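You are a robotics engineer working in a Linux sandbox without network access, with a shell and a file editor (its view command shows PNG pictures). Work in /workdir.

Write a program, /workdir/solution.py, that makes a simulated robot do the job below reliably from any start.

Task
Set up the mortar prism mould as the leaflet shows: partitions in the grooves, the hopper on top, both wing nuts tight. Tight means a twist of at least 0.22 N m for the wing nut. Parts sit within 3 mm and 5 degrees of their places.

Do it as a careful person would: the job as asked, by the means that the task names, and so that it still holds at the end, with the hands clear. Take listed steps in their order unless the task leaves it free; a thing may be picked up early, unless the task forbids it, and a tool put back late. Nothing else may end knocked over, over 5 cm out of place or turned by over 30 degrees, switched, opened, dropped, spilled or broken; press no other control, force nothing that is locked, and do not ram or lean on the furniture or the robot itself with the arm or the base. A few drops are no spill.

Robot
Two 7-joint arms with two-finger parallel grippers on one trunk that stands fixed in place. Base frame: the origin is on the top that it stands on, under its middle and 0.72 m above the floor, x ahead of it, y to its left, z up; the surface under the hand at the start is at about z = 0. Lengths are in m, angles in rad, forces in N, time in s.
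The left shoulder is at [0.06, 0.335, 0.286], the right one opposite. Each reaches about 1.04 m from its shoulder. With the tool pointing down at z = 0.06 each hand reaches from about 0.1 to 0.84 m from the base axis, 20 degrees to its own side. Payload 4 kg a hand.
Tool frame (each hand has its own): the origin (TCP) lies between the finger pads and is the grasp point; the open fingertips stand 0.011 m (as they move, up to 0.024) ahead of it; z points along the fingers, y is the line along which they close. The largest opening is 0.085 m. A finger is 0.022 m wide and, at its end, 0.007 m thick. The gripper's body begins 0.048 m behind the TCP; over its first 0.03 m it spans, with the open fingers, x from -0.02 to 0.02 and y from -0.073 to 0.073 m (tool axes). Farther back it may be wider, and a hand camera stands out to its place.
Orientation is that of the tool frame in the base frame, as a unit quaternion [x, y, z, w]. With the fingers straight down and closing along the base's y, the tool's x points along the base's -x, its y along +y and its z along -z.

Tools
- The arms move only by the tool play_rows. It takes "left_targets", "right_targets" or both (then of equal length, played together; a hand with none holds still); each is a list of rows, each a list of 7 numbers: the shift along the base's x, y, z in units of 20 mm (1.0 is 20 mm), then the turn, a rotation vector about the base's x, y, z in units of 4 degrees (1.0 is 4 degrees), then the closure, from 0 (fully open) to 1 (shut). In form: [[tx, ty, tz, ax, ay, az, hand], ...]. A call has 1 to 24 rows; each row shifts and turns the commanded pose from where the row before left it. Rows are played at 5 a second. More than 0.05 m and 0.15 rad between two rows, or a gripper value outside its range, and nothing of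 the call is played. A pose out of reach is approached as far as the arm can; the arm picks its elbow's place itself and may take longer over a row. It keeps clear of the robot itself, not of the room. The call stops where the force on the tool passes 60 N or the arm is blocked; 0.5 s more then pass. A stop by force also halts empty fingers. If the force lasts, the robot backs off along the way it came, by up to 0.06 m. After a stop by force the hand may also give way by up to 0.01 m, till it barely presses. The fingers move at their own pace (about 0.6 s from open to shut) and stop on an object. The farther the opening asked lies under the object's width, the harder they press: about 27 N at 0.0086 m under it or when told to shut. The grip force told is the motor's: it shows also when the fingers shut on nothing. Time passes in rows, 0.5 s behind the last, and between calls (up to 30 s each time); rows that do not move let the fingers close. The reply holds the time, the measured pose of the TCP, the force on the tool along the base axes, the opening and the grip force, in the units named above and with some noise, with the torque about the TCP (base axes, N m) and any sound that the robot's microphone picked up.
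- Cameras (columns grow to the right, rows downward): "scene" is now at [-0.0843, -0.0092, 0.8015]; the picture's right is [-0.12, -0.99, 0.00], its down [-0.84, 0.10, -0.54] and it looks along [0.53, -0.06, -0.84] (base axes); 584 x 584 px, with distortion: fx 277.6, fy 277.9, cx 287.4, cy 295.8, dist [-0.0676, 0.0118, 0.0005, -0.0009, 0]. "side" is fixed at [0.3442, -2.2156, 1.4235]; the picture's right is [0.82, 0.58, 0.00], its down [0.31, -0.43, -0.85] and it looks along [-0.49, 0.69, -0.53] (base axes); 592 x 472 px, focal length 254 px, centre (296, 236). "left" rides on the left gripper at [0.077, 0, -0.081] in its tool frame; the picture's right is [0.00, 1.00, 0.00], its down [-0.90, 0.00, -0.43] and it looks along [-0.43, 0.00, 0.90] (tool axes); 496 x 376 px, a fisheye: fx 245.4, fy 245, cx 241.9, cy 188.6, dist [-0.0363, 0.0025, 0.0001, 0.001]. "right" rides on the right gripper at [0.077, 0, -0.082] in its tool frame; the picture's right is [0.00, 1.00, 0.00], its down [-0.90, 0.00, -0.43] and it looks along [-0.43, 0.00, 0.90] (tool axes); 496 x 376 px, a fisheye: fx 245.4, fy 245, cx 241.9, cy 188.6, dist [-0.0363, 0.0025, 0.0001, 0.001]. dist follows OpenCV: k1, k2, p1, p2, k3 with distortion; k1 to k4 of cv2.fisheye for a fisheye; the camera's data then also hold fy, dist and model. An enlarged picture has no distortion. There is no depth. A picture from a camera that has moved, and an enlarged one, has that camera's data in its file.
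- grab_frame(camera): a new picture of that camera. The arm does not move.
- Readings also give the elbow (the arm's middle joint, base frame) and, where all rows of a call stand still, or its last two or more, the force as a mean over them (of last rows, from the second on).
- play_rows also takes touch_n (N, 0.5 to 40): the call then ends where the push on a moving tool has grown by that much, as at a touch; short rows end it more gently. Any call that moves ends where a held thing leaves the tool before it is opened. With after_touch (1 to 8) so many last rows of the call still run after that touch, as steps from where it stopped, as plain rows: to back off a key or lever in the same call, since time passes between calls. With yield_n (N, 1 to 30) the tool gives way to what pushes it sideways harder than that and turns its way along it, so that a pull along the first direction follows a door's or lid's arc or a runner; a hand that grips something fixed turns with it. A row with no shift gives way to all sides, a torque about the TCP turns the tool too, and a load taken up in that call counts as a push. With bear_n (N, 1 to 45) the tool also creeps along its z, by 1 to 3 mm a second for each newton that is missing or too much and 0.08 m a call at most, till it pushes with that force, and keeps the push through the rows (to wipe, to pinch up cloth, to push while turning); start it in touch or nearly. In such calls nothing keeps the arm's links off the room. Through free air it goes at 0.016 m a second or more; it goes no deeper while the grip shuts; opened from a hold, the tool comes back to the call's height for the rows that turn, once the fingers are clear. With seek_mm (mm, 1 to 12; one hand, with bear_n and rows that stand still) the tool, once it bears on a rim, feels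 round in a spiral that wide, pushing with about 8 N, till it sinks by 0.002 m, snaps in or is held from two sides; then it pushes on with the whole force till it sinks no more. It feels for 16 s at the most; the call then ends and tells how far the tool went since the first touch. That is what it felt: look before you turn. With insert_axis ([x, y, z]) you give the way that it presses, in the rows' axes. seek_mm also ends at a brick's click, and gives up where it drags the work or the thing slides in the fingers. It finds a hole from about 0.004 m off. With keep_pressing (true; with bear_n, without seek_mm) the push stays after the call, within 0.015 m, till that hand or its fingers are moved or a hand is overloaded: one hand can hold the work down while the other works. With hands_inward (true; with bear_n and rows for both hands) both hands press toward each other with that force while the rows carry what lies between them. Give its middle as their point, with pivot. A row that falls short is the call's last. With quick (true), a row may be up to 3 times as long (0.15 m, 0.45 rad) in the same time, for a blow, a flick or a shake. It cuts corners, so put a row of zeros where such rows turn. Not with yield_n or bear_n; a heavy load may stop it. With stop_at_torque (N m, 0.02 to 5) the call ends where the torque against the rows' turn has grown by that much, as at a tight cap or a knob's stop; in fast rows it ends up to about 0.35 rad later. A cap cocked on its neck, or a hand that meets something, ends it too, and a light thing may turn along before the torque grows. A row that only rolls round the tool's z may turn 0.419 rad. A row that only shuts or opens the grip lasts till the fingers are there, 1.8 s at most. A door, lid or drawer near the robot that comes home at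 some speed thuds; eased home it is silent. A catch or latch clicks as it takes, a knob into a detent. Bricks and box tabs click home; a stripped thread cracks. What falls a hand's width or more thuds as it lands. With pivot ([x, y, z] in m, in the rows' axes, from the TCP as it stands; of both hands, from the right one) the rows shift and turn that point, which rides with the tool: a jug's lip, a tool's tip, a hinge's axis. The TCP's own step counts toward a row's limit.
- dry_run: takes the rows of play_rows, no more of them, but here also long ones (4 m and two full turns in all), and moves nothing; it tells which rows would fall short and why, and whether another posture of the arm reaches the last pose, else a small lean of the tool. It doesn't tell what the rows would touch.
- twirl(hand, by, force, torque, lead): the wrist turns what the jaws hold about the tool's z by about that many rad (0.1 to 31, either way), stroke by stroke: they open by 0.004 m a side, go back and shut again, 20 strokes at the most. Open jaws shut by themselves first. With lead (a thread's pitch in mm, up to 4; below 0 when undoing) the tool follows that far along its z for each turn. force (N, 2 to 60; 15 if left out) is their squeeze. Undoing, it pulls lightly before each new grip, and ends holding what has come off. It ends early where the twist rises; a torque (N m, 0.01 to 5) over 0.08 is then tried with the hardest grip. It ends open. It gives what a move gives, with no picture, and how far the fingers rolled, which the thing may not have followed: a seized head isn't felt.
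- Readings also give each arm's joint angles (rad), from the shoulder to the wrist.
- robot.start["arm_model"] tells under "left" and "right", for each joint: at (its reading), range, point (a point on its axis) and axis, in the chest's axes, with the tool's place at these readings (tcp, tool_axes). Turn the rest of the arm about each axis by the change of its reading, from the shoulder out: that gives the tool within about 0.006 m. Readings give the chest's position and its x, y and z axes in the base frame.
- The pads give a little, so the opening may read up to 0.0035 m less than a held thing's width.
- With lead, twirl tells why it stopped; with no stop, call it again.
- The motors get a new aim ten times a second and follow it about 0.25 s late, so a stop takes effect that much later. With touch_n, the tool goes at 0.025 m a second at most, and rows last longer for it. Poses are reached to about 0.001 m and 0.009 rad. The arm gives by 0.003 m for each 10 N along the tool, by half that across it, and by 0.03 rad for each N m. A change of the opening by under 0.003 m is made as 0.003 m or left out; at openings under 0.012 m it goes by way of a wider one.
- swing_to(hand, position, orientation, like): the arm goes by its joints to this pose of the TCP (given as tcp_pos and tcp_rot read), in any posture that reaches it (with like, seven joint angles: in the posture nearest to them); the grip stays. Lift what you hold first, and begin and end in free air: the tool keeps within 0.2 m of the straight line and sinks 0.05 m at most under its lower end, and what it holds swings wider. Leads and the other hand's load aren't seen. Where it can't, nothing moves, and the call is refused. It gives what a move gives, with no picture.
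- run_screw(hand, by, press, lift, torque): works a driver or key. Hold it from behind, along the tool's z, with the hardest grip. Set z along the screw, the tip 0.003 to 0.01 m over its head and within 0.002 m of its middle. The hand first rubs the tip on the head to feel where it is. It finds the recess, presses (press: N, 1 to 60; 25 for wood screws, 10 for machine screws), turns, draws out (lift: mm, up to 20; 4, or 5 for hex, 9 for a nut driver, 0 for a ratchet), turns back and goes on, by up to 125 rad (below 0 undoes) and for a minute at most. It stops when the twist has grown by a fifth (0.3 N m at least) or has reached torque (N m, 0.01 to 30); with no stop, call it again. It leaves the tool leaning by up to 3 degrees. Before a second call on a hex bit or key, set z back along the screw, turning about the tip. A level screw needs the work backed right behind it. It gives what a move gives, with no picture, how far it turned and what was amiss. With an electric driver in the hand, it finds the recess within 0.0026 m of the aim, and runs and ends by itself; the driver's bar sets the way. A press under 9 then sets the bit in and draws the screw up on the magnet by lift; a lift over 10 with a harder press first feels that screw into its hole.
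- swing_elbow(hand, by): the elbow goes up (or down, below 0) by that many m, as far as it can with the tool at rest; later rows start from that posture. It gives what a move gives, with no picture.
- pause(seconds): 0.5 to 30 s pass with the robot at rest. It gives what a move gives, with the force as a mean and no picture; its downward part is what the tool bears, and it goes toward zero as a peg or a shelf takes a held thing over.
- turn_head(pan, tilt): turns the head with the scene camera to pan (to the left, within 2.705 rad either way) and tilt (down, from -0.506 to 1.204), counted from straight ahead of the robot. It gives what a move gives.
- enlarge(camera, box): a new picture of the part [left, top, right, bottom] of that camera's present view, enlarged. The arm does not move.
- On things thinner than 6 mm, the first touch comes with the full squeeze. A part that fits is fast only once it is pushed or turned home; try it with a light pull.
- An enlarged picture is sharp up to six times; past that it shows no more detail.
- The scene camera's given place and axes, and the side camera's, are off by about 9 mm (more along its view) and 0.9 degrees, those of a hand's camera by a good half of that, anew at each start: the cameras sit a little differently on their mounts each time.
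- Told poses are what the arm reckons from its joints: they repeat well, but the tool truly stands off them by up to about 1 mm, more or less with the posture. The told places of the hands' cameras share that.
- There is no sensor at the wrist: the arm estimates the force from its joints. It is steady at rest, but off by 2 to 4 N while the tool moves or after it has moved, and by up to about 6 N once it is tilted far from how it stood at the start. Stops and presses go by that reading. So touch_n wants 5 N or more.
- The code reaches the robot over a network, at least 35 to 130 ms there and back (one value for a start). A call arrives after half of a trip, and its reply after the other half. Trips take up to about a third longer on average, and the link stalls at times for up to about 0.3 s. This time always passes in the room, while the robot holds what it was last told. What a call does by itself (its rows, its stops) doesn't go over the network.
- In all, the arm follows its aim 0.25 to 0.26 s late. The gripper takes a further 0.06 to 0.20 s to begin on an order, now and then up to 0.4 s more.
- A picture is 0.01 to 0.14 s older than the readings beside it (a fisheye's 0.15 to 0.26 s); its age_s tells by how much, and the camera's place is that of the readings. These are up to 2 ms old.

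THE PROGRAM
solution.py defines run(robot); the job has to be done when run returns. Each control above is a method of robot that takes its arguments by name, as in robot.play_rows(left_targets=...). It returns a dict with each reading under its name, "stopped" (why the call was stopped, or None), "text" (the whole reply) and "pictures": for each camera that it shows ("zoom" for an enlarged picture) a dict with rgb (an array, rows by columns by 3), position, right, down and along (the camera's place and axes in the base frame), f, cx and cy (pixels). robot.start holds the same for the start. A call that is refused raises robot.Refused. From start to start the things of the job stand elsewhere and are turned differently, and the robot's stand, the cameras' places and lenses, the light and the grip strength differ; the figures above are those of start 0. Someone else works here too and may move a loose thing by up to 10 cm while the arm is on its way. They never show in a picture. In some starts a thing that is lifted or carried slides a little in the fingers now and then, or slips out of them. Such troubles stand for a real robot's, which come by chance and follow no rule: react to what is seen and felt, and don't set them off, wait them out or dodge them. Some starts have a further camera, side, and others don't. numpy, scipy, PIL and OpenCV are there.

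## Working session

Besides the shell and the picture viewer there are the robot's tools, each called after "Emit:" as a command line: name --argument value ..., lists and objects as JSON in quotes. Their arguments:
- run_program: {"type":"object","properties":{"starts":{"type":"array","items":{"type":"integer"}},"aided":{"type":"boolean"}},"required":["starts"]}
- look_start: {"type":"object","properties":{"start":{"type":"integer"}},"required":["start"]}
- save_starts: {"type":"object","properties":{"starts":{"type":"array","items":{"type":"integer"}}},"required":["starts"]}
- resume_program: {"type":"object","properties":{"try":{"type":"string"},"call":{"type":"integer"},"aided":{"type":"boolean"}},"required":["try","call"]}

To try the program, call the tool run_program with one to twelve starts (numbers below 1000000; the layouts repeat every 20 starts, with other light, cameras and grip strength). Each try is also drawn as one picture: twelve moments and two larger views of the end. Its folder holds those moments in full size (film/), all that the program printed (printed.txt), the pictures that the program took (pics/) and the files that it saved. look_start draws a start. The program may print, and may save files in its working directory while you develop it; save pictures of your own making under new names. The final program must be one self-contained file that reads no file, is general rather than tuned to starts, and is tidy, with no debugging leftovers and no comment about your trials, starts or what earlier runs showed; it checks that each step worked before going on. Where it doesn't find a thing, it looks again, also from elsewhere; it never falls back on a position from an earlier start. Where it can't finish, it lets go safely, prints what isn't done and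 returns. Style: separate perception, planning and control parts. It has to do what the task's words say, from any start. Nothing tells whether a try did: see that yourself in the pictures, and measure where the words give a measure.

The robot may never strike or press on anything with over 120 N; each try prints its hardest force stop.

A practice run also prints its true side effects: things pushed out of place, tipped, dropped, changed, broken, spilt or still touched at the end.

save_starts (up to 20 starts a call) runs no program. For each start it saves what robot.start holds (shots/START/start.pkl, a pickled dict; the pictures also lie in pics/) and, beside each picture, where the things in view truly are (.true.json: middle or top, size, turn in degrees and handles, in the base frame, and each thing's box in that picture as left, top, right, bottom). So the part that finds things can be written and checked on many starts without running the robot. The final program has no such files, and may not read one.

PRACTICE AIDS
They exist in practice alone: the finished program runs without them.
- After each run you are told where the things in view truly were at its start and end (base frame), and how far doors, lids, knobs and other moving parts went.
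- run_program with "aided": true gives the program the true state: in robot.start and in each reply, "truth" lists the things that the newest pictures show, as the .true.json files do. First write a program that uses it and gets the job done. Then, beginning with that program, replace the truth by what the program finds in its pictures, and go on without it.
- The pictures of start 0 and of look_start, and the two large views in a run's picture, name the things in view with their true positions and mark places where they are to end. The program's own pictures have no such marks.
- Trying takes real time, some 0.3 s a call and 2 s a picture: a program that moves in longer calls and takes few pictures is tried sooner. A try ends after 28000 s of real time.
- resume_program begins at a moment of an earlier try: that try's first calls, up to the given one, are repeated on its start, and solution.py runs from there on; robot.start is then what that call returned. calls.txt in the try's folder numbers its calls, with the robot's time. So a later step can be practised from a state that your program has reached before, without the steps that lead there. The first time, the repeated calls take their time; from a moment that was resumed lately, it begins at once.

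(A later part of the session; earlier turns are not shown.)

Emit:
run_program --starts '[400,401,402,403,404,405,406,407,408,409,410,411]'

```text
start 400: the program ran to its end; ended at 2048 s after 957 calls; force stops 0; side effects: none; picture: runs/069_start400/film.png
truly, at the start (base frame, m): partition plate middle [0.338, 0.318, 0.025], turned 0.0 degrees; partition plate middle [0.421, 0.373, 0.02], turned -10.0 degrees; partition plate middle [0.338, 0.23, 0.025], turned 0.0 degrees; partition plate middle [0.338, 0.186, 0.025], turned 0.0 degrees; grooved end plate middle [0.404, 0.274, 0.026], turned 91.0 degrees; grooved end plate middle [0.338, 0.098, 0.025], turned -90.0 degrees; filling hopper middle [0.473, -0.386, 0.014], turned -14.0 degrees; clamp sleeve middle [0.455, -0.232, 0.013], turned 68.0 degrees; clamp sleeve middle [0.456, -0.111, 0.013], turned 67.0 degrees; wing nut middle [0.477, -0.035, 0.009], turned 162.0 degrees; wing nut middle [0.502, -0.119, 0.009], turned 96.0 degrees; leaflet middle [0.64, -0.04, 0.133], turned -87.0 degrees
truly, at the end (base frame, m): partition plate middle [0.258, -0.092, 0.032], turned -90.0 degrees; partition plate middle [0.407, -0.094, 0.032], turned -90.0 degrees; partition plate middle [0.308, -0.093, 0.032], turned -90.0 degrees; partition plate middle [0.358, -0.093, 0.032], turned -90.0 degrees; grooved end plate middle [0.333, -0.006, 0.032], turned 90.0 degrees; grooved end plate middle [0.332, -0.179, 0.032], turned -90.0 degrees; filling hopper middle [0.334, -0.091, 0.066], turned 90.0 degrees; clamp sleeve middle [0.334, -0.22, 0.071], turned 69.0 degrees; clamp sleeve middle [0.334, 0.036, 0.071], turned 98.0 degrees; wing nut middle [0.333, -0.22, 0.096], turned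 164.0 degrees; wing nut middle [0.333, 0.036, 0.097], turned 47.0 degrees; steel roller middle [0.295, -0.555, 0.021], turned -90.0 degrees; steel roller middle [0.295, -0.617, 0.021], turned -90.0 degrees; steel roller middle [0.451, -0.555, 0.021], turned -90.0 degrees; steel roller middle [0.451, -0.617, 0.021], turned -90.0 degrees; steel roller middle [0.295, -0.679, 0.021], turned -90.0 degrees
Setback: the end plate is not where it was seen.
Setback: the partition does not go in.
The mould is set up and both wing nuts are tight.

start 401: the program ran to its end; ended at 1575 s after 869 calls; force stops 0; side effects: none; picture: runs/069_start401/film.png
truly, at the start (base frame, m): partition plate middle [0.288, 0.318, 0.025], turned 0.0 degrees; partition plate middle [0.221, 0.254, 0.025], turned -14.0 degrees; partition plate middle [0.223, 0.391, 0.02], turned -163.0 degrees; partition plate middle [0.419, 0.209, 0.023], turned -16.0 degrees; grooved end plate middle [0.288, 0.142, 0.025], turned -90.0 degrees; grooved end plate middle [0.288, 0.098, 0.025], turned -90.0 degrees; filling hopper middle [0.356, -0.428, 0.014], turned 176.0 degrees; clamp sleeve middle [0.41, 0.149, 0.013], turned 68.0 degrees; clamp sleeve middle [0.456, 0.129, 0.013], turned -154.0 degrees; wing nut middle [0.432, 0.003, 0.009], turned 96.0 degrees; wing nut middle [0.439, -0.069, 0.009], turned -108.0 degrees; leaflet middle [0.597, -0.042, 0.133], turned -90.0 degrees
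truly, at the end (base frame, m): partition plate middle [0.258, -0.092, 0.032], turned -90.0 degrees; partition plate middle [0.308, -0.093, 0.032], turned 90.0 degrees; partition plate middle [0.358, -0.091, 0.032], turned 90.0 degrees; partition plate middle [0.208, -0.092, 0.032], turned -90.0 degrees; grooved end plate middle [0.283, -0.005, 0.032], turned 91.0 degrees; grooved end plate middle [0.283, -0.179, 0.032], turned -90.0 degrees; filling hopper middle [0.284, -0.092, 0.066], turned -90.0 degrees; clamp sleeve middle [0.283, -0.221, 0.071], turned 38.0 degrees; clamp sleeve middle [0.283, 0.035, 0.071], turned 176.0 degrees; wing nut middle [0.283, -0.22, 0.096], turned -170.0 degrees; wing nut middle [0.283, 0.036, 0.097], turned -135.0 degrees; steel roller middle [0.245, -0.555, 0.021], turned -90.0 degrees; steel roller middle [0.245, -0.617, 0.021], turned -90.0 degrees; steel roller middle [0.401, -0.555, 0.021], turned -90.0 degrees; steel roller middle [0.401, -0.617, 0.021], turned -90.0 degrees; steel roller middle [0.245, -0.679, 0.021], turned -90.0 degrees
Setback: the hopper slipped out of the jaws.
Setback: the right arm finds no clear way.
Setback: the jaws do not close on the wing nut as planned.
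The mould is set up and both wing nuts are tight.

start 402: the program ran to its end; ended at 1674 s after 1029 calls; force stops 0; side effects: none; picture: runs/069_start402/film.png
truly, at the start (base frame, m): partition plate middle [0.39, 0.392, 0.02], turned 168.0 degrees; partition plate middle [0.518, 0.228, 0.02], turned -91.0 degrees; partition plate middle [0.338, 0.23, 0.025], turned 0.0 degrees; partition plate middle [0.338, 0.186, 0.025], turned 0.0 degrees; grooved end plate middle [0.338, 0.142, 0.025], turned -90.0 degrees; grooved end plate middle [0.338, 0.098, 0.025], turned -90.0 degrees; filling hopper middle [0.352, -0.32, 0.014], turned -3.0 degrees; clamp sleeve middle [0.446, -0.208, 0.013], turned 89.0 degrees; clamp sleeve middle [0.45, -0.09, 0.013], turned 137.0 degrees; wing nut middle [0.462, 0.064, 0.009], turned -98.0 degrees; wing nut middle [0.452, -0.025, 0.009], turned -73.0 degrees; leaflet middle [0.644, -0.101, 0.133], turned -89.0 degrees
truly, at the end (base frame, m): partition plate middle [0.408, -0.093, 0.032], turned 90.0 degrees; partition plate middle [0.358, -0.093, 0.032], turned -90.0 degrees; partition plate middle [0.258, -0.092, 0.032], turned -90.0 degrees; partition plate middle [0.308, -0.093, 0.032], turned -90.0 degrees; grooved end plate middle [0.333, -0.179, 0.032], turned -90.0 degrees; grooved end plate middle [0.334, -0.005, 0.032], turned 90.0 degrees; filling hopper middle [0.333, -0.091, 0.066], turned 90.0 degrees; clamp sleeve middle [0.333, 0.037, 0.071], turned 98.0 degrees; clamp sleeve middle [0.332, -0.22, 0.071], turned 136.0 degrees; wing nut middle [0.333, -0.22, 0.097], turned -4.0 degrees; wing nut middle [0.333, 0.036, 0.096], turned 47.0 degrees; steel roller middle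 [0.295, -0.555, 0.021], turned -90.0 degrees; steel roller middle [0.295, -0.617, 0.021], turned -90.0 degrees; steel roller middle [0.451, -0.555, 0.021], turned -90.0 degrees; steel roller middle [0.451, -0.617, 0.021], turned -90.0 degrees; steel roller middle [0.295, -0.679, 0.021], turned -90.0 degrees
Setback: the end plate slipped out of the jaws.
Setback: the end plate had to be pushed out of a tight place.
Setback: the end plate had to be pushed out of a tight place.
Setback: the end plate had to be pushed out of a tight place.
The mould is set up and both wing nuts are tight.

start 403: the program ran to its end; ended at 1815 s after 858 calls; force stops 0; side effects: none; picture: runs/069_start403/film.png
truly, at the start (base frame, m): partition plate middle [0.267, 0.381, 0.02], turned -149.0 degrees; partition plate middle [0.288, 0.274, 0.025], turned 0.0 degrees; partition plate middle [0.442, 0.3, 0.02], turned 101.0 degrees; partition plate middle [0.288, 0.186, 0.025], turned 0.0 degrees; grooved end plate middle [0.242, 0.065, 0.02], turned -93.0 degrees; grooved end plate middle [0.288, 0.098, 0.025], turned -90.0 degrees; filling hopper middle [0.427, -0.37, 0.014], turned 179.0 degrees; clamp sleeve middle [0.461, -0.089, 0.013], turned -61.0 degrees; clamp sleeve middle [0.443, 0.146, 0.013], turned -80.0 degrees; wing nut middle [0.429, 0.016, 0.009], turned -10.0 degrees; wing nut middle [0.398, -0.177, 0.009], turned 79.0 degrees; leaflet middle [0.597, -0.042, 0.133], turned -90.0 degrees
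truly, at the end (base frame, m): partition plate middle [0.357, -0.092, 0.032], turned -90.0 degrees; partition plate middle [0.258, -0.091, 0.032], turned -90.0 degrees; partition plate middle [0.308, -0.093, 0.032], turned 90.0 degrees; partition plate middle [0.207, -0.092, 0.032], turned -90.0 degrees; grooved end plate middle [0.284, -0.005, 0.032], turned 90.0 degrees; grooved end plate middle [0.282, -0.179, 0.032], turned -90.0 degrees; filling hopper middle [0.283, -0.092, 0.066], turned -90.0 degrees; clamp sleeve middle [0.283, -0.219, 0.071], turned -61.0 degrees; clamp sleeve middle [0.283, 0.036, 0.071], turned -110.0 degrees; wing nut middle [0.283, -0.22, 0.097], turned -91.0 degrees; wing nut middle [0.283, 0.036, 0.096], turned 152.0 degrees; steel roller middle [0.245, -0.555, 0.021], turned -90.0 degrees; steel roller middle [0.245, -0.617, 0.021], turned -90.0 degrees; steel roller middle [0.401, -0.555, 0.021], turned -90.0 degrees; steel roller middle [0.401, -0.617, 0.021], turned -90.0 degrees; steel roller middle [0.245, -0.679, 0.021], turned -90.0 degrees
Setback: the jaws do not close on the wing nut as planned.
The mould is set up and both wing nuts are tight.

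start 404: the program ran to its end; ended at 1299 s after 786 calls; force stops 0; side effects: none; picture: runs/069_start404/film.png
truly, at the start (base frame, m): partition plate middle [0.354, 0.401, 0.02], turned -30.0 degrees; partition plate middle [0.337, 0.308, 0.025], turned 11.0 degrees; partition plate middle [0.49, 0.143, 0.02], turned -68.0 degrees; partition plate middle [0.338, 0.186, 0.025], turned 0.0 degrees; grooved end plate middle [0.338, 0.142, 0.025], turned -90.0 degrees; grooved end plate middle [0.338, 0.098, 0.025], turned -90.0 degrees; filling hopper middle [0.319, -0.387, 0.014], turned 16.0 degrees; clamp sleeve middle [0.505, -0.231, 0.013], turned -78.0 degrees; clamp sleeve middle [0.452, -0.077, 0.013], turned 144.0 degrees; wing nut middle [0.459, 0.002, 0.009], turned -42.0 degrees; wing nut middle [0.447, -0.146, 0.009], turned 93.0 degrees; leaflet middle [0.647, -0.042, 0.133], turned -90.0 degrees
truly, at the end (base frame, m): partition plate middle [0.408, -0.092, 0.032], turned -89.0 degrees; partition plate middle [0.258, -0.093, 0.032], turned 90.0 degrees; partition plate middle [0.358, -0.092, 0.032], turned -90.0 degrees; partition plate middle [0.308, -0.093, 0.032], turned -90.0 degrees; grooved end plate middle [0.332, -0.005, 0.032], turned 90.0 degrees; grooved end plate middle [0.334, -0.179, 0.032], turned -90.0 degrees; filling hopper middle [0.333, -0.091, 0.066], turned 90.0 degrees; clamp sleeve middle [0.334, 0.037, 0.071], turned -47.0 degrees; clamp sleeve middle [0.334, -0.22, 0.071], turned 140.0 degrees; wing nut middle [0.333, 0.036, 0.097], turned 134.0 degrees; wing nut middle [0.333, -0.22, 0.096], turned 176.0 degrees; steel roller middle [0.295, -0.555, 0.021], turned -90.0 degrees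; steel roller middle [0.295, -0.617, 0.021], turned -90.0 degrees; steel roller middle [0.451, -0.555, 0.021], turned -90.0 degrees; steel roller middle [0.451, -0.617, 0.021], turned -90.0 degrees; steel roller middle [0.295, -0.679, 0.021], turned -90.0 degrees
The mould is set up and both wing nuts are tight.

start 405: the program ran to its end; ended at 1137 s after 697 calls; force stops 0; side effects: none; picture: runs/069_start405/film.png
truly, at the start (base frame, m): partition plate middle [0.426, 0.354, 0.02], turned 108.0 degrees; partition plate middle [0.253, 0.275, 0.025], turned -2.0 degrees; partition plate middle [0.271, 0.213, 0.025], turned 174.0 degrees; partition plate middle [0.455, 0.2, 0.023], turned -5.0 degrees; grooved end plate middle [0.463, -0.072, 0.02], turned -176.0 degrees; grooved end plate middle [0.338, 0.098, 0.025], turned -90.0 degrees; filling hopper middle [0.398, -0.375, 0.014], turned -8.0 degrees; clamp sleeve middle [0.505, -0.021, 0.013], turned 177.0 degrees; clamp sleeve middle [0.445, -0.232, 0.013], turned -174.0 degrees; wing nut middle [0.514, 0.043, 0.009], turned 112.0 degrees; wing nut middle [0.497, -0.233, 0.009], turned -112.0 degrees; leaflet middle [0.647, -0.042, 0.133], turned -90.0 degrees; steel roller middle [0.451, -0.555, 0.021], turned -90.0 degrees; steel roller middle [0.295, -0.555, 0.021], turned -90.0 degrees; steel roller middle [0.451, -0.617, 0.021], turned -90.0 degrees
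truly, at the end (base frame, m): partition plate middle [0.357, -0.092, 0.032], turned 90.0 degrees; partition plate middle [0.408, -0.093, 0.032], turned 90.0 degrees; partition plate middle [0.307, -0.092, 0.032], turned 90.0 degrees; partition plate middle [0.258, -0.093, 0.032], turned -90.0 degrees; grooved end plate middle [0.334, -0.005, 0.032], turned 90.0 degrees; grooved end plate middle [0.332, -0.179, 0.032], turned -90.0 degrees; filling hopper middle [0.333, -0.092, 0.066], turned 90.0 degrees; clamp sleeve middle [0.333, -0.219, 0.071], turned 146.0 degrees; clamp sleeve middle [0.333, 0.037, 0.071], turned -144.0 degrees; wing nut middle [0.333, 0.036, 0.096], turned 148.0 degrees; wing nut middle [0.333, -0.22, 0.097], turned -92.0 degrees; steel roller middle [0.295, -0.555, 0.021], turned -90.0 degrees; steel roller middle [0.295, -0.617, 0.021], turned -90.0 degrees; steel roller middle [0.451, -0.555, 0.021], turned -90.0 degrees; steel roller middle [0.451, -0.617, 0.021], turned -90.0 degrees; steel roller middle [0.295, -0.679, 0.021], turned -90.0 degrees
The mould is set up and both wing nuts are tight.

start 406: the program ran to its end; ended at 1293 s after 751 calls; force stops 0; side effects: none; picture: runs/069_start406/film.png
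truly, at the start (base frame, m): partition plate middle [0.288, 0.368, 0.025], turned 0.0 degrees; partition plate middle [0.264, 0.444, 0.02], turned 158.0 degrees; partition plate middle [0.457, 0.356, 0.02], turned -111.0 degrees; partition plate middle [0.29, 0.214, 0.025], turned 3.0 degrees; grooved end plate middle [0.33, 0.115, 0.02], turned 90.0 degrees; grooved end plate middle [0.346, 0.147, 0.025], turned 89.0 degrees; filling hopper middle [0.264, -0.324, 0.014], turned 0.0 degrees; clamp sleeve middle [0.417, 0.001, 0.013], turned 7.0 degrees; clamp sleeve middle [0.438, -0.167, 0.013], turned 134.0 degrees; wing nut middle [0.45, 0.067, 0.009], turned -60.0 degrees; wing nut middle [0.328, -0.206, 0.009], turned 168.0 degrees; leaflet middle [0.601, 0.019, 0.133], turned -89.0 degrees
truly, at the end (base frame, m): partition plate middle [0.258, -0.042, 0.032], turned -90.0 degrees; partition plate middle [0.359, -0.04, 0.032], turned 90.0 degrees; partition plate middle [0.308, -0.042, 0.032], turned 90.0 degrees; partition plate middle [0.208, -0.042, 0.032], turned -90.0 degrees; grooved end plate middle [0.283, 0.045, 0.032], turned 91.0 degrees; grooved end plate middle [0.283, -0.129, 0.032], turned -90.0 degrees; filling hopper middle [0.283, -0.042, 0.066], turned 90.0 degrees; clamp sleeve middle [0.284, 0.086, 0.071], turned 7.0 degrees; clamp sleeve middle [0.283, -0.17, 0.071], turned 134.0 degrees; wing nut middle [0.283, 0.086, 0.096], turned -117.0 degrees; wing nut middle [0.283, -0.17, 0.097], turned 134.0 degrees; steel roller middle [0.245, -0.505, 0.021], turned -90.0 degrees; steel roller middle [0.245, -0.567, 0.021], turned -90.0 degrees; steel roller middle [0.401, -0.505, 0.021], turned -90.0 degrees; steel roller middle [0.401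, -0.567, 0.021], turned -90.0 degrees; steel roller middle [0.245, -0.629, 0.021], turned -90.0 degrees
Setback: the partition does not sit right.
The mould is set up and both wing nuts are tight.

start 407: the program ran to its end; ended at 1097 s after 680 calls; force stops 0; side effects: none; picture: runs/069_start407/film.png
truly, at the start (base frame, m): partition plate middle [0.461, 0.363, 0.02], turned -26.0 degrees; partition plate middle [0.508, 0.176, 0.02], turned -102.0 degrees; partition plate middle [0.34, 0.252, 0.025], turned -4.0 degrees; partition plate middle [0.29, 0.167, 0.025], turned -177.0 degrees; grooved end plate middle [0.338, 0.142, 0.025], turned -90.0 degrees; grooved end plate middle [0.338, 0.098, 0.025], turned -90.0 degrees; filling hopper middle [0.372, -0.408, 0.014], turned -10.0 degrees; clamp sleeve middle [0.444, 0.005, 0.013], turned -44.0 degrees; clamp sleeve middle [0.446, -0.079, 0.013], turned 174.0 degrees; wing nut middle [0.519, -0.047, 0.009], turned -90.0 degrees; wing nut middle [0.502, -0.15, 0.009], turned -14.0 degrees; leaflet middle [0.649, -0.055, 0.133], turned -89.0 degrees
truly, at the end (base frame, m): partition plate middle [0.408, -0.09, 0.032], turned -90.0 degrees; partition plate middle [0.358, -0.092, 0.032], turned -90.0 degrees; partition plate middle [0.258, -0.093, 0.032], turned -90.0 degrees; partition plate middle [0.308, -0.093, 0.032], turned 90.0 degrees; grooved end plate middle [0.334, -0.005, 0.032], turned 91.0 degrees; grooved end plate middle [0.333, -0.179, 0.032], turned -90.0 degrees; filling hopper middle [0.334, -0.092, 0.066], turned 90.0 degrees; clamp sleeve middle [0.334, 0.036, 0.071], turned -74.0 degrees; clamp sleeve middle [0.334, -0.22, 0.071], turned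 173.0 degrees; wing nut middle [0.333, -0.22, 0.096], turned 156.0 degrees; wing nut middle [0.333, 0.036, 0.097], turned 133.0 degrees; steel roller middle [0.295, -0.555, 0.021], turned -90.0 degrees; steel roller middle [0.295, -0.617, 0.021], turned -90.0 degrees; steel roller middle [0.451, -0.555, 0.021], turned -90.0 degrees; steel roller middle [0.451, -0.617, 0.021], turned -90.0 degrees; steel roller middle [0.295, -0.679, 0.021], turned -90.0 degrees
The mould is set up and both wing nuts are tight.

start 408: the program ran to its end; ended at 1651 s after 968 calls; force stops 0; side effects: none; picture: runs/069_start408/film.png
truly, at the start (base frame, m): partition plate middle [0.381, 0.374, 0.02], turned 152.0 degrees; partition plate middle [0.337, 0.293, 0.025], turned 1.0 degrees; partition plate middle [0.338, 0.23, 0.025], turned 0.0 degrees; partition plate middle [0.338, 0.186, 0.025], turned 0.0 degrees; grooved end plate middle [0.338, 0.142, 0.025], turned -90.0 degrees; grooved end plate middle [0.338, 0.098, 0.025], turned -90.0 degrees; filling hopper middle [0.38, -0.373, 0.014], turned 5.0 degrees; clamp sleeve middle [0.448, -0.081, 0.013], turned -98.0 degrees; clamp sleeve middle [0.49, 0.18, 0.013], turned -31.0 degrees; wing nut middle [0.503, 0.003, 0.009], turned 148.0 degrees; wing nut middle [0.46, -0.234, 0.009], turned -20.0 degrees; leaflet middle [0.647, -0.042, 0.133], turned -90.0 degrees
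truly, at the end (base frame, m): partition plate middle [0.408, -0.092, 0.032], turned 90.0 degrees; partition plate middle [0.259, -0.091, 0.032], turned -90.0 degrees; partition plate middle [0.309, -0.092, 0.032], turned -90.0 degrees; partition plate middle [0.359, -0.092, 0.032], turned -90.0 degrees; grooved end plate middle [0.333, -0.005, 0.032], turned 90.0 degrees; grooved end plate middle [0.333, -0.178, 0.032], turned -90.0 degrees; filling hopper middle [0.333, -0.092, 0.066], turned 90.0 degrees; clamp sleeve middle [0.332, -0.22, 0.071], turned -99.0 degrees; clamp sleeve middle [0.333, 0.035, 0.071], turned -62.0 degrees; wing nut middle [0.333, 0.036, 0.096], turned -35.0 degrees; wing nut middle [0.333, -0.22, 0.097], turned 90.0 degrees; steel roller middle [0.295, -0.555, 0.021], turned -90.0 degrees; steel roller middle [0.295, -0.617, 0.021], turned -90.0 degrees; steel roller middle [0.451, -0.555, 0.021], turned -90.0 degrees; steel roller middle [0.451, -0.617, 0.021], turned -90.0 degrees; steel roller middle [0.295, -0.679, 0.021], turned -90.0 degrees
Setback: the wing nut slipped out of the jaws.
Setback: the jaws do not close on the wing nut as planned.
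Setback: the wing nut slipped out of the jaws.
Setback: the wing nut slipped out of the jaws.
The mould is set up and both wing nuts are tight.

start 409: the program ran to its end; ended at 1319 s after 819 calls; force stops 0; side effects: none; picture: runs/069_start409/film.png
truly, at the start (base frame, m): partition plate middle [0.356, 0.265, 0.02], turned -3.0 degrees; partition plate middle [0.481, 0.451, 0.023], turned -171.0 degrees; partition plate middle [0.372, 0.569, 0.008], turned 38.0 degrees; partition plate middle [0.338, 0.386, 0.025], turned 0.0 degrees; grooved end plate middle [0.338, 0.342, 0.025], turned -90.0 degrees; grooved end plate middle [0.338, 0.298, 0.025], turned -90.0 degrees; filling hopper middle [0.249, -0.144, 0.014], turned 4.0 degrees; clamp sleeve middle [0.5, 0.268, 0.013], turned 171.0 degrees; clamp sleeve middle [0.467, 0.204, 0.013], turned 18.0 degrees; wing nut middle [0.477, -0.17, 0.009], turned 171.0 degrees; wing nut middle [0.474, 0.071, 0.009], turned 175.0 degrees; leaflet middle [0.632, 0.168, 0.133], turned -91.0 degrees
truly, at the end (base frame, m): partition plate middle [0.359, 0.108, 0.032], turned -90.0 degrees; partition plate middle [0.309, 0.108, 0.032], turned 90.0 degrees; partition plate middle [0.409, 0.108, 0.032], turned 90.0 degrees; partition plate middle [0.259, 0.108, 0.032], turned -90.0 degrees; grooved end plate middle [0.334, 0.021, 0.032], turned -90.0 degrees; grooved end plate middle [0.334, 0.195, 0.032], turned 90.0 degrees; filling hopper middle [0.333, 0.108, 0.066], turned 90.0 degrees; clamp sleeve middle [0.334, 0.235, 0.071], turned 171.0 degrees; clamp sleeve middle [0.333, -0.021, 0.071], turned -12.0 degrees; wing nut middle [0.333, -0.02, 0.097], turned 135.0 degrees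; wing nut middle [0.333, 0.236, 0.096], turned 161.0 degrees; steel roller middle [0.295, -0.355, 0.021], turned -90.0 degrees; steel roller middle [0.295, -0.417, 0.021], turned -90.0 degrees; steel roller middle [0.451, -0.355, 0.021], turned -90.0 degrees; steel roller middle [0.451, -0.417, 0.021], turned -90.0 degrees; steel roller middle [0.295, -0.479, 0.021], turned -90.0 degrees
Setback: the jaws do not close on the hopper as planned.
The mould is set up and both wing nuts are tight.

start 410: the program ran to its end; ended at 996 s after 657 calls; force stops 0; side effects: none; picture: runs/069_start410/film.png
truly, at the start (base frame, m): partition plate middle [0.338, 0.318, 0.025], turned 0.0 degrees; partition plate middle [0.245, 0.41, 0.02], turned -3.0 degrees; partition plate middle [0.338, 0.23, 0.025], turned 0.0 degrees; partition plate middle [0.484, 0.261, 0.02], turned 91.0 degrees; grooved end plate middle [0.338, 0.142, 0.025], turned -90.0 degrees; grooved end plate middle [0.338, 0.098, 0.025], turned -90.0 degrees; filling hopper middle [0.284, -0.379, 0.014], turned 1.0 degrees; clamp sleeve middle [0.497, 0.111, 0.013], turned 21.0 degrees; clamp sleeve middle [0.467, 0.026, 0.013], turned -151.0 degrees; wing nut middle [0.499, -0.115, 0.009], turned 153.0 degrees; wing nut middle [0.415, -0.268, 0.009], turned 14.0 degrees; leaflet middle [0.65, -0.016, 0.133], turned -90.0 degrees
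truly, at the end (base frame, m): partition plate middle [0.258, -0.094, 0.032], turned -90.0 degrees; partition plate middle [0.407, -0.092, 0.032], turned -90.0 degrees; partition plate middle [0.308, -0.093, 0.032], turned -90.0 degrees; partition plate middle [0.357, -0.093, 0.032], turned 90.0 degrees; grooved end plate middle [0.332, -0.005, 0.032], turned 90.0 degrees; grooved end plate middle [0.332, -0.179, 0.032], turned -90.0 degrees; filling hopper middle [0.333, -0.091, 0.066], turned 90.0 degrees; clamp sleeve middle [0.334, 0.035, 0.071], turned 20.0 degrees; clamp sleeve middle [0.334, -0.221, 0.071], turned 179.0 degrees; wing nut middle [0.333, -0.22, 0.096], turned -157.0 degrees; wing nut middle [0.333, 0.036, 0.097], turned -45.0 degrees; steel roller middle [0.295, -0.555, 0.021], turned -90.0 degrees; steel roller middle [0.295, -0.617, 0.021], turned -90.0 degrees; steel roller middle [0.451, -0.555, 0.021], turned -90.0 degrees; steel roller middle [0.451, -0.617, 0.021], turned -90.0 degrees; steel roller middle [0.295, -0.679, 0.021], turned -90.0 degrees
The mould is set up and both wing nuts are tight.

start 411: the program ran to its end; ended at 1909 s after 854 calls; force stops 0; side effects: none; picture: runs/069_start411/film.png
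truly, at the start (base frame, m): partition plate middle [0.301, 0.565, 0.02], turned -180.0 degrees; partition plate middle [0.351, 0.623, 0.02], turned 12.0 degrees; partition plate middle [0.483, 0.447, 0.02], turned -120.0 degrees; partition plate middle [0.338, 0.386, 0.025], turned 0.0 degrees; grooved end plate middle [0.242, 0.43, 0.026], turned -90.0 degrees; grooved end plate middle [0.338, 0.298, 0.025], turned -90.0 degrees; filling hopper middle [0.258, -0.172, 0.014], turned -14.0 degrees; clamp sleeve middle [0.477, 0.19, 0.013], turned 85.0 degrees; clamp sleeve middle [0.188, 0.203, 0.013], turned 81.0 degrees; wing nut middle [0.473, 0.074, 0.009], turned -176.0 degrees; wing nut middle [0.462, 0.139, 0.009], turned -33.0 degrees; leaflet middle [0.643, 0.093, 0.133], turned -89.0 degrees
truly, at the end (base frame, m): partition plate middle [0.308, 0.108, 0.032], turned -90.0 degrees; partition plate middle [0.408, 0.108, 0.032], turned -90.0 degrees; partition plate middle [0.359, 0.107, 0.032], turned 90.0 degrees; partition plate middle [0.258, 0.108, 0.032], turned -90.0 degrees; grooved end plate middle [0.334, 0.195, 0.032], turned 91.0 degrees; grooved end plate middle [0.333, 0.021, 0.032], turned -90.0 degrees; filling hopper middle [0.333, 0.107, 0.066], turned -90.0 degrees; clamp sleeve middle [0.333, 0.235, 0.071], turned 85.0 degrees; clamp sleeve middle [0.333, -0.02, 0.071], turned 51.0 degrees; wing nut middle [0.333, -0.02, 0.097], turned -45.0 degrees; wing nut middle [0.333, 0.236, 0.096], turned 159.0 degrees; steel roller middle [0.295, -0.355, 0.021], turned -90.0 degrees; steel roller middle [0.295, -0.417, 0.021], turned -90.0 degrees; steel roller middle [0.451, -0.355, 0.021], turned -90.0 degrees; steel roller middle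 [0.451, -0.417, 0.021], turned -90.0 degrees; steel roller middle [0.295, -0.479, 0.021], turned -90.0 degrees
Setback: no part for this step can be found and taken.
The mould is set up and both wing nuts are tight.
```

View /workdir/runs/069_start402/film.png

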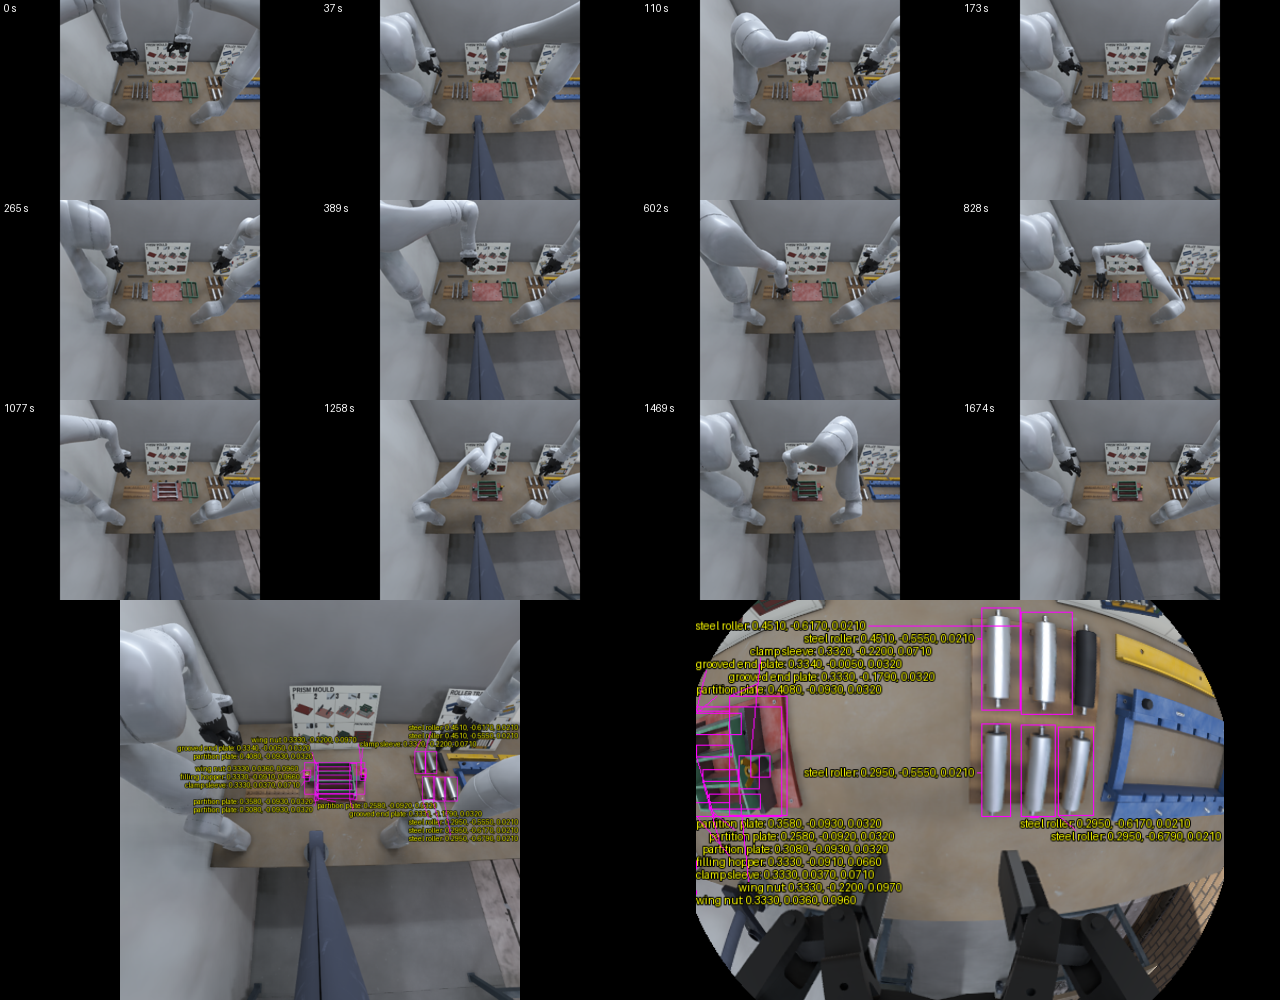

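```bash
cd /workdir/runs/069_start408; ls | head; ls film; tail -32 calls.txt | cut -c1-260
```

```text
calls.txt
film
film.png
pics
printed.txt
solution.py
00_0s.png
01_36s.png
02_98s.png
03_192s.png
04_269s.png
05_374s.png
06_573s.png
07_793s.png
08_1036s.png
09_1214s.png
10_1419s.png
11_1651s.png
937 1610.5 s play_rows
938 1612.1 s play_rows
939 1615.5 s play_rows
940 1617.0 s play_rows
941 1618.2 s play_rows
942 1621.0 s play_rows
943 1621.7 s play_rows
944 1622.5 s play_rows
945 1623.6 s play_rows
946 1624.8 s play_rows
947 1625.7 s play_rows
948 1626.5 s play_rows
949 1626.5 s enlarge
950 1627.7 s play_rows
951 1630.1 s play_rows
952 1631.4 s play_rows
953 1632.2 s play_rows
954 1632.3 s enlarge
955 1633.4 s play_rows
956 1635.2 s play_rows
957 1636.5 s play_rows
958 1638.2 s play_rows
959 1638.9 s play_rows
960 1639.7 s play_rows
961 1640.8 s play_rows
962 1642.0 s play_rows
963 1642.9 s play_rows
964 1643.7 s play_rows
965 1643.7 s enlarge
966 1646.5 s play_rows
967 1649.3 s play_rows
968 1650.8 s play_rows
```

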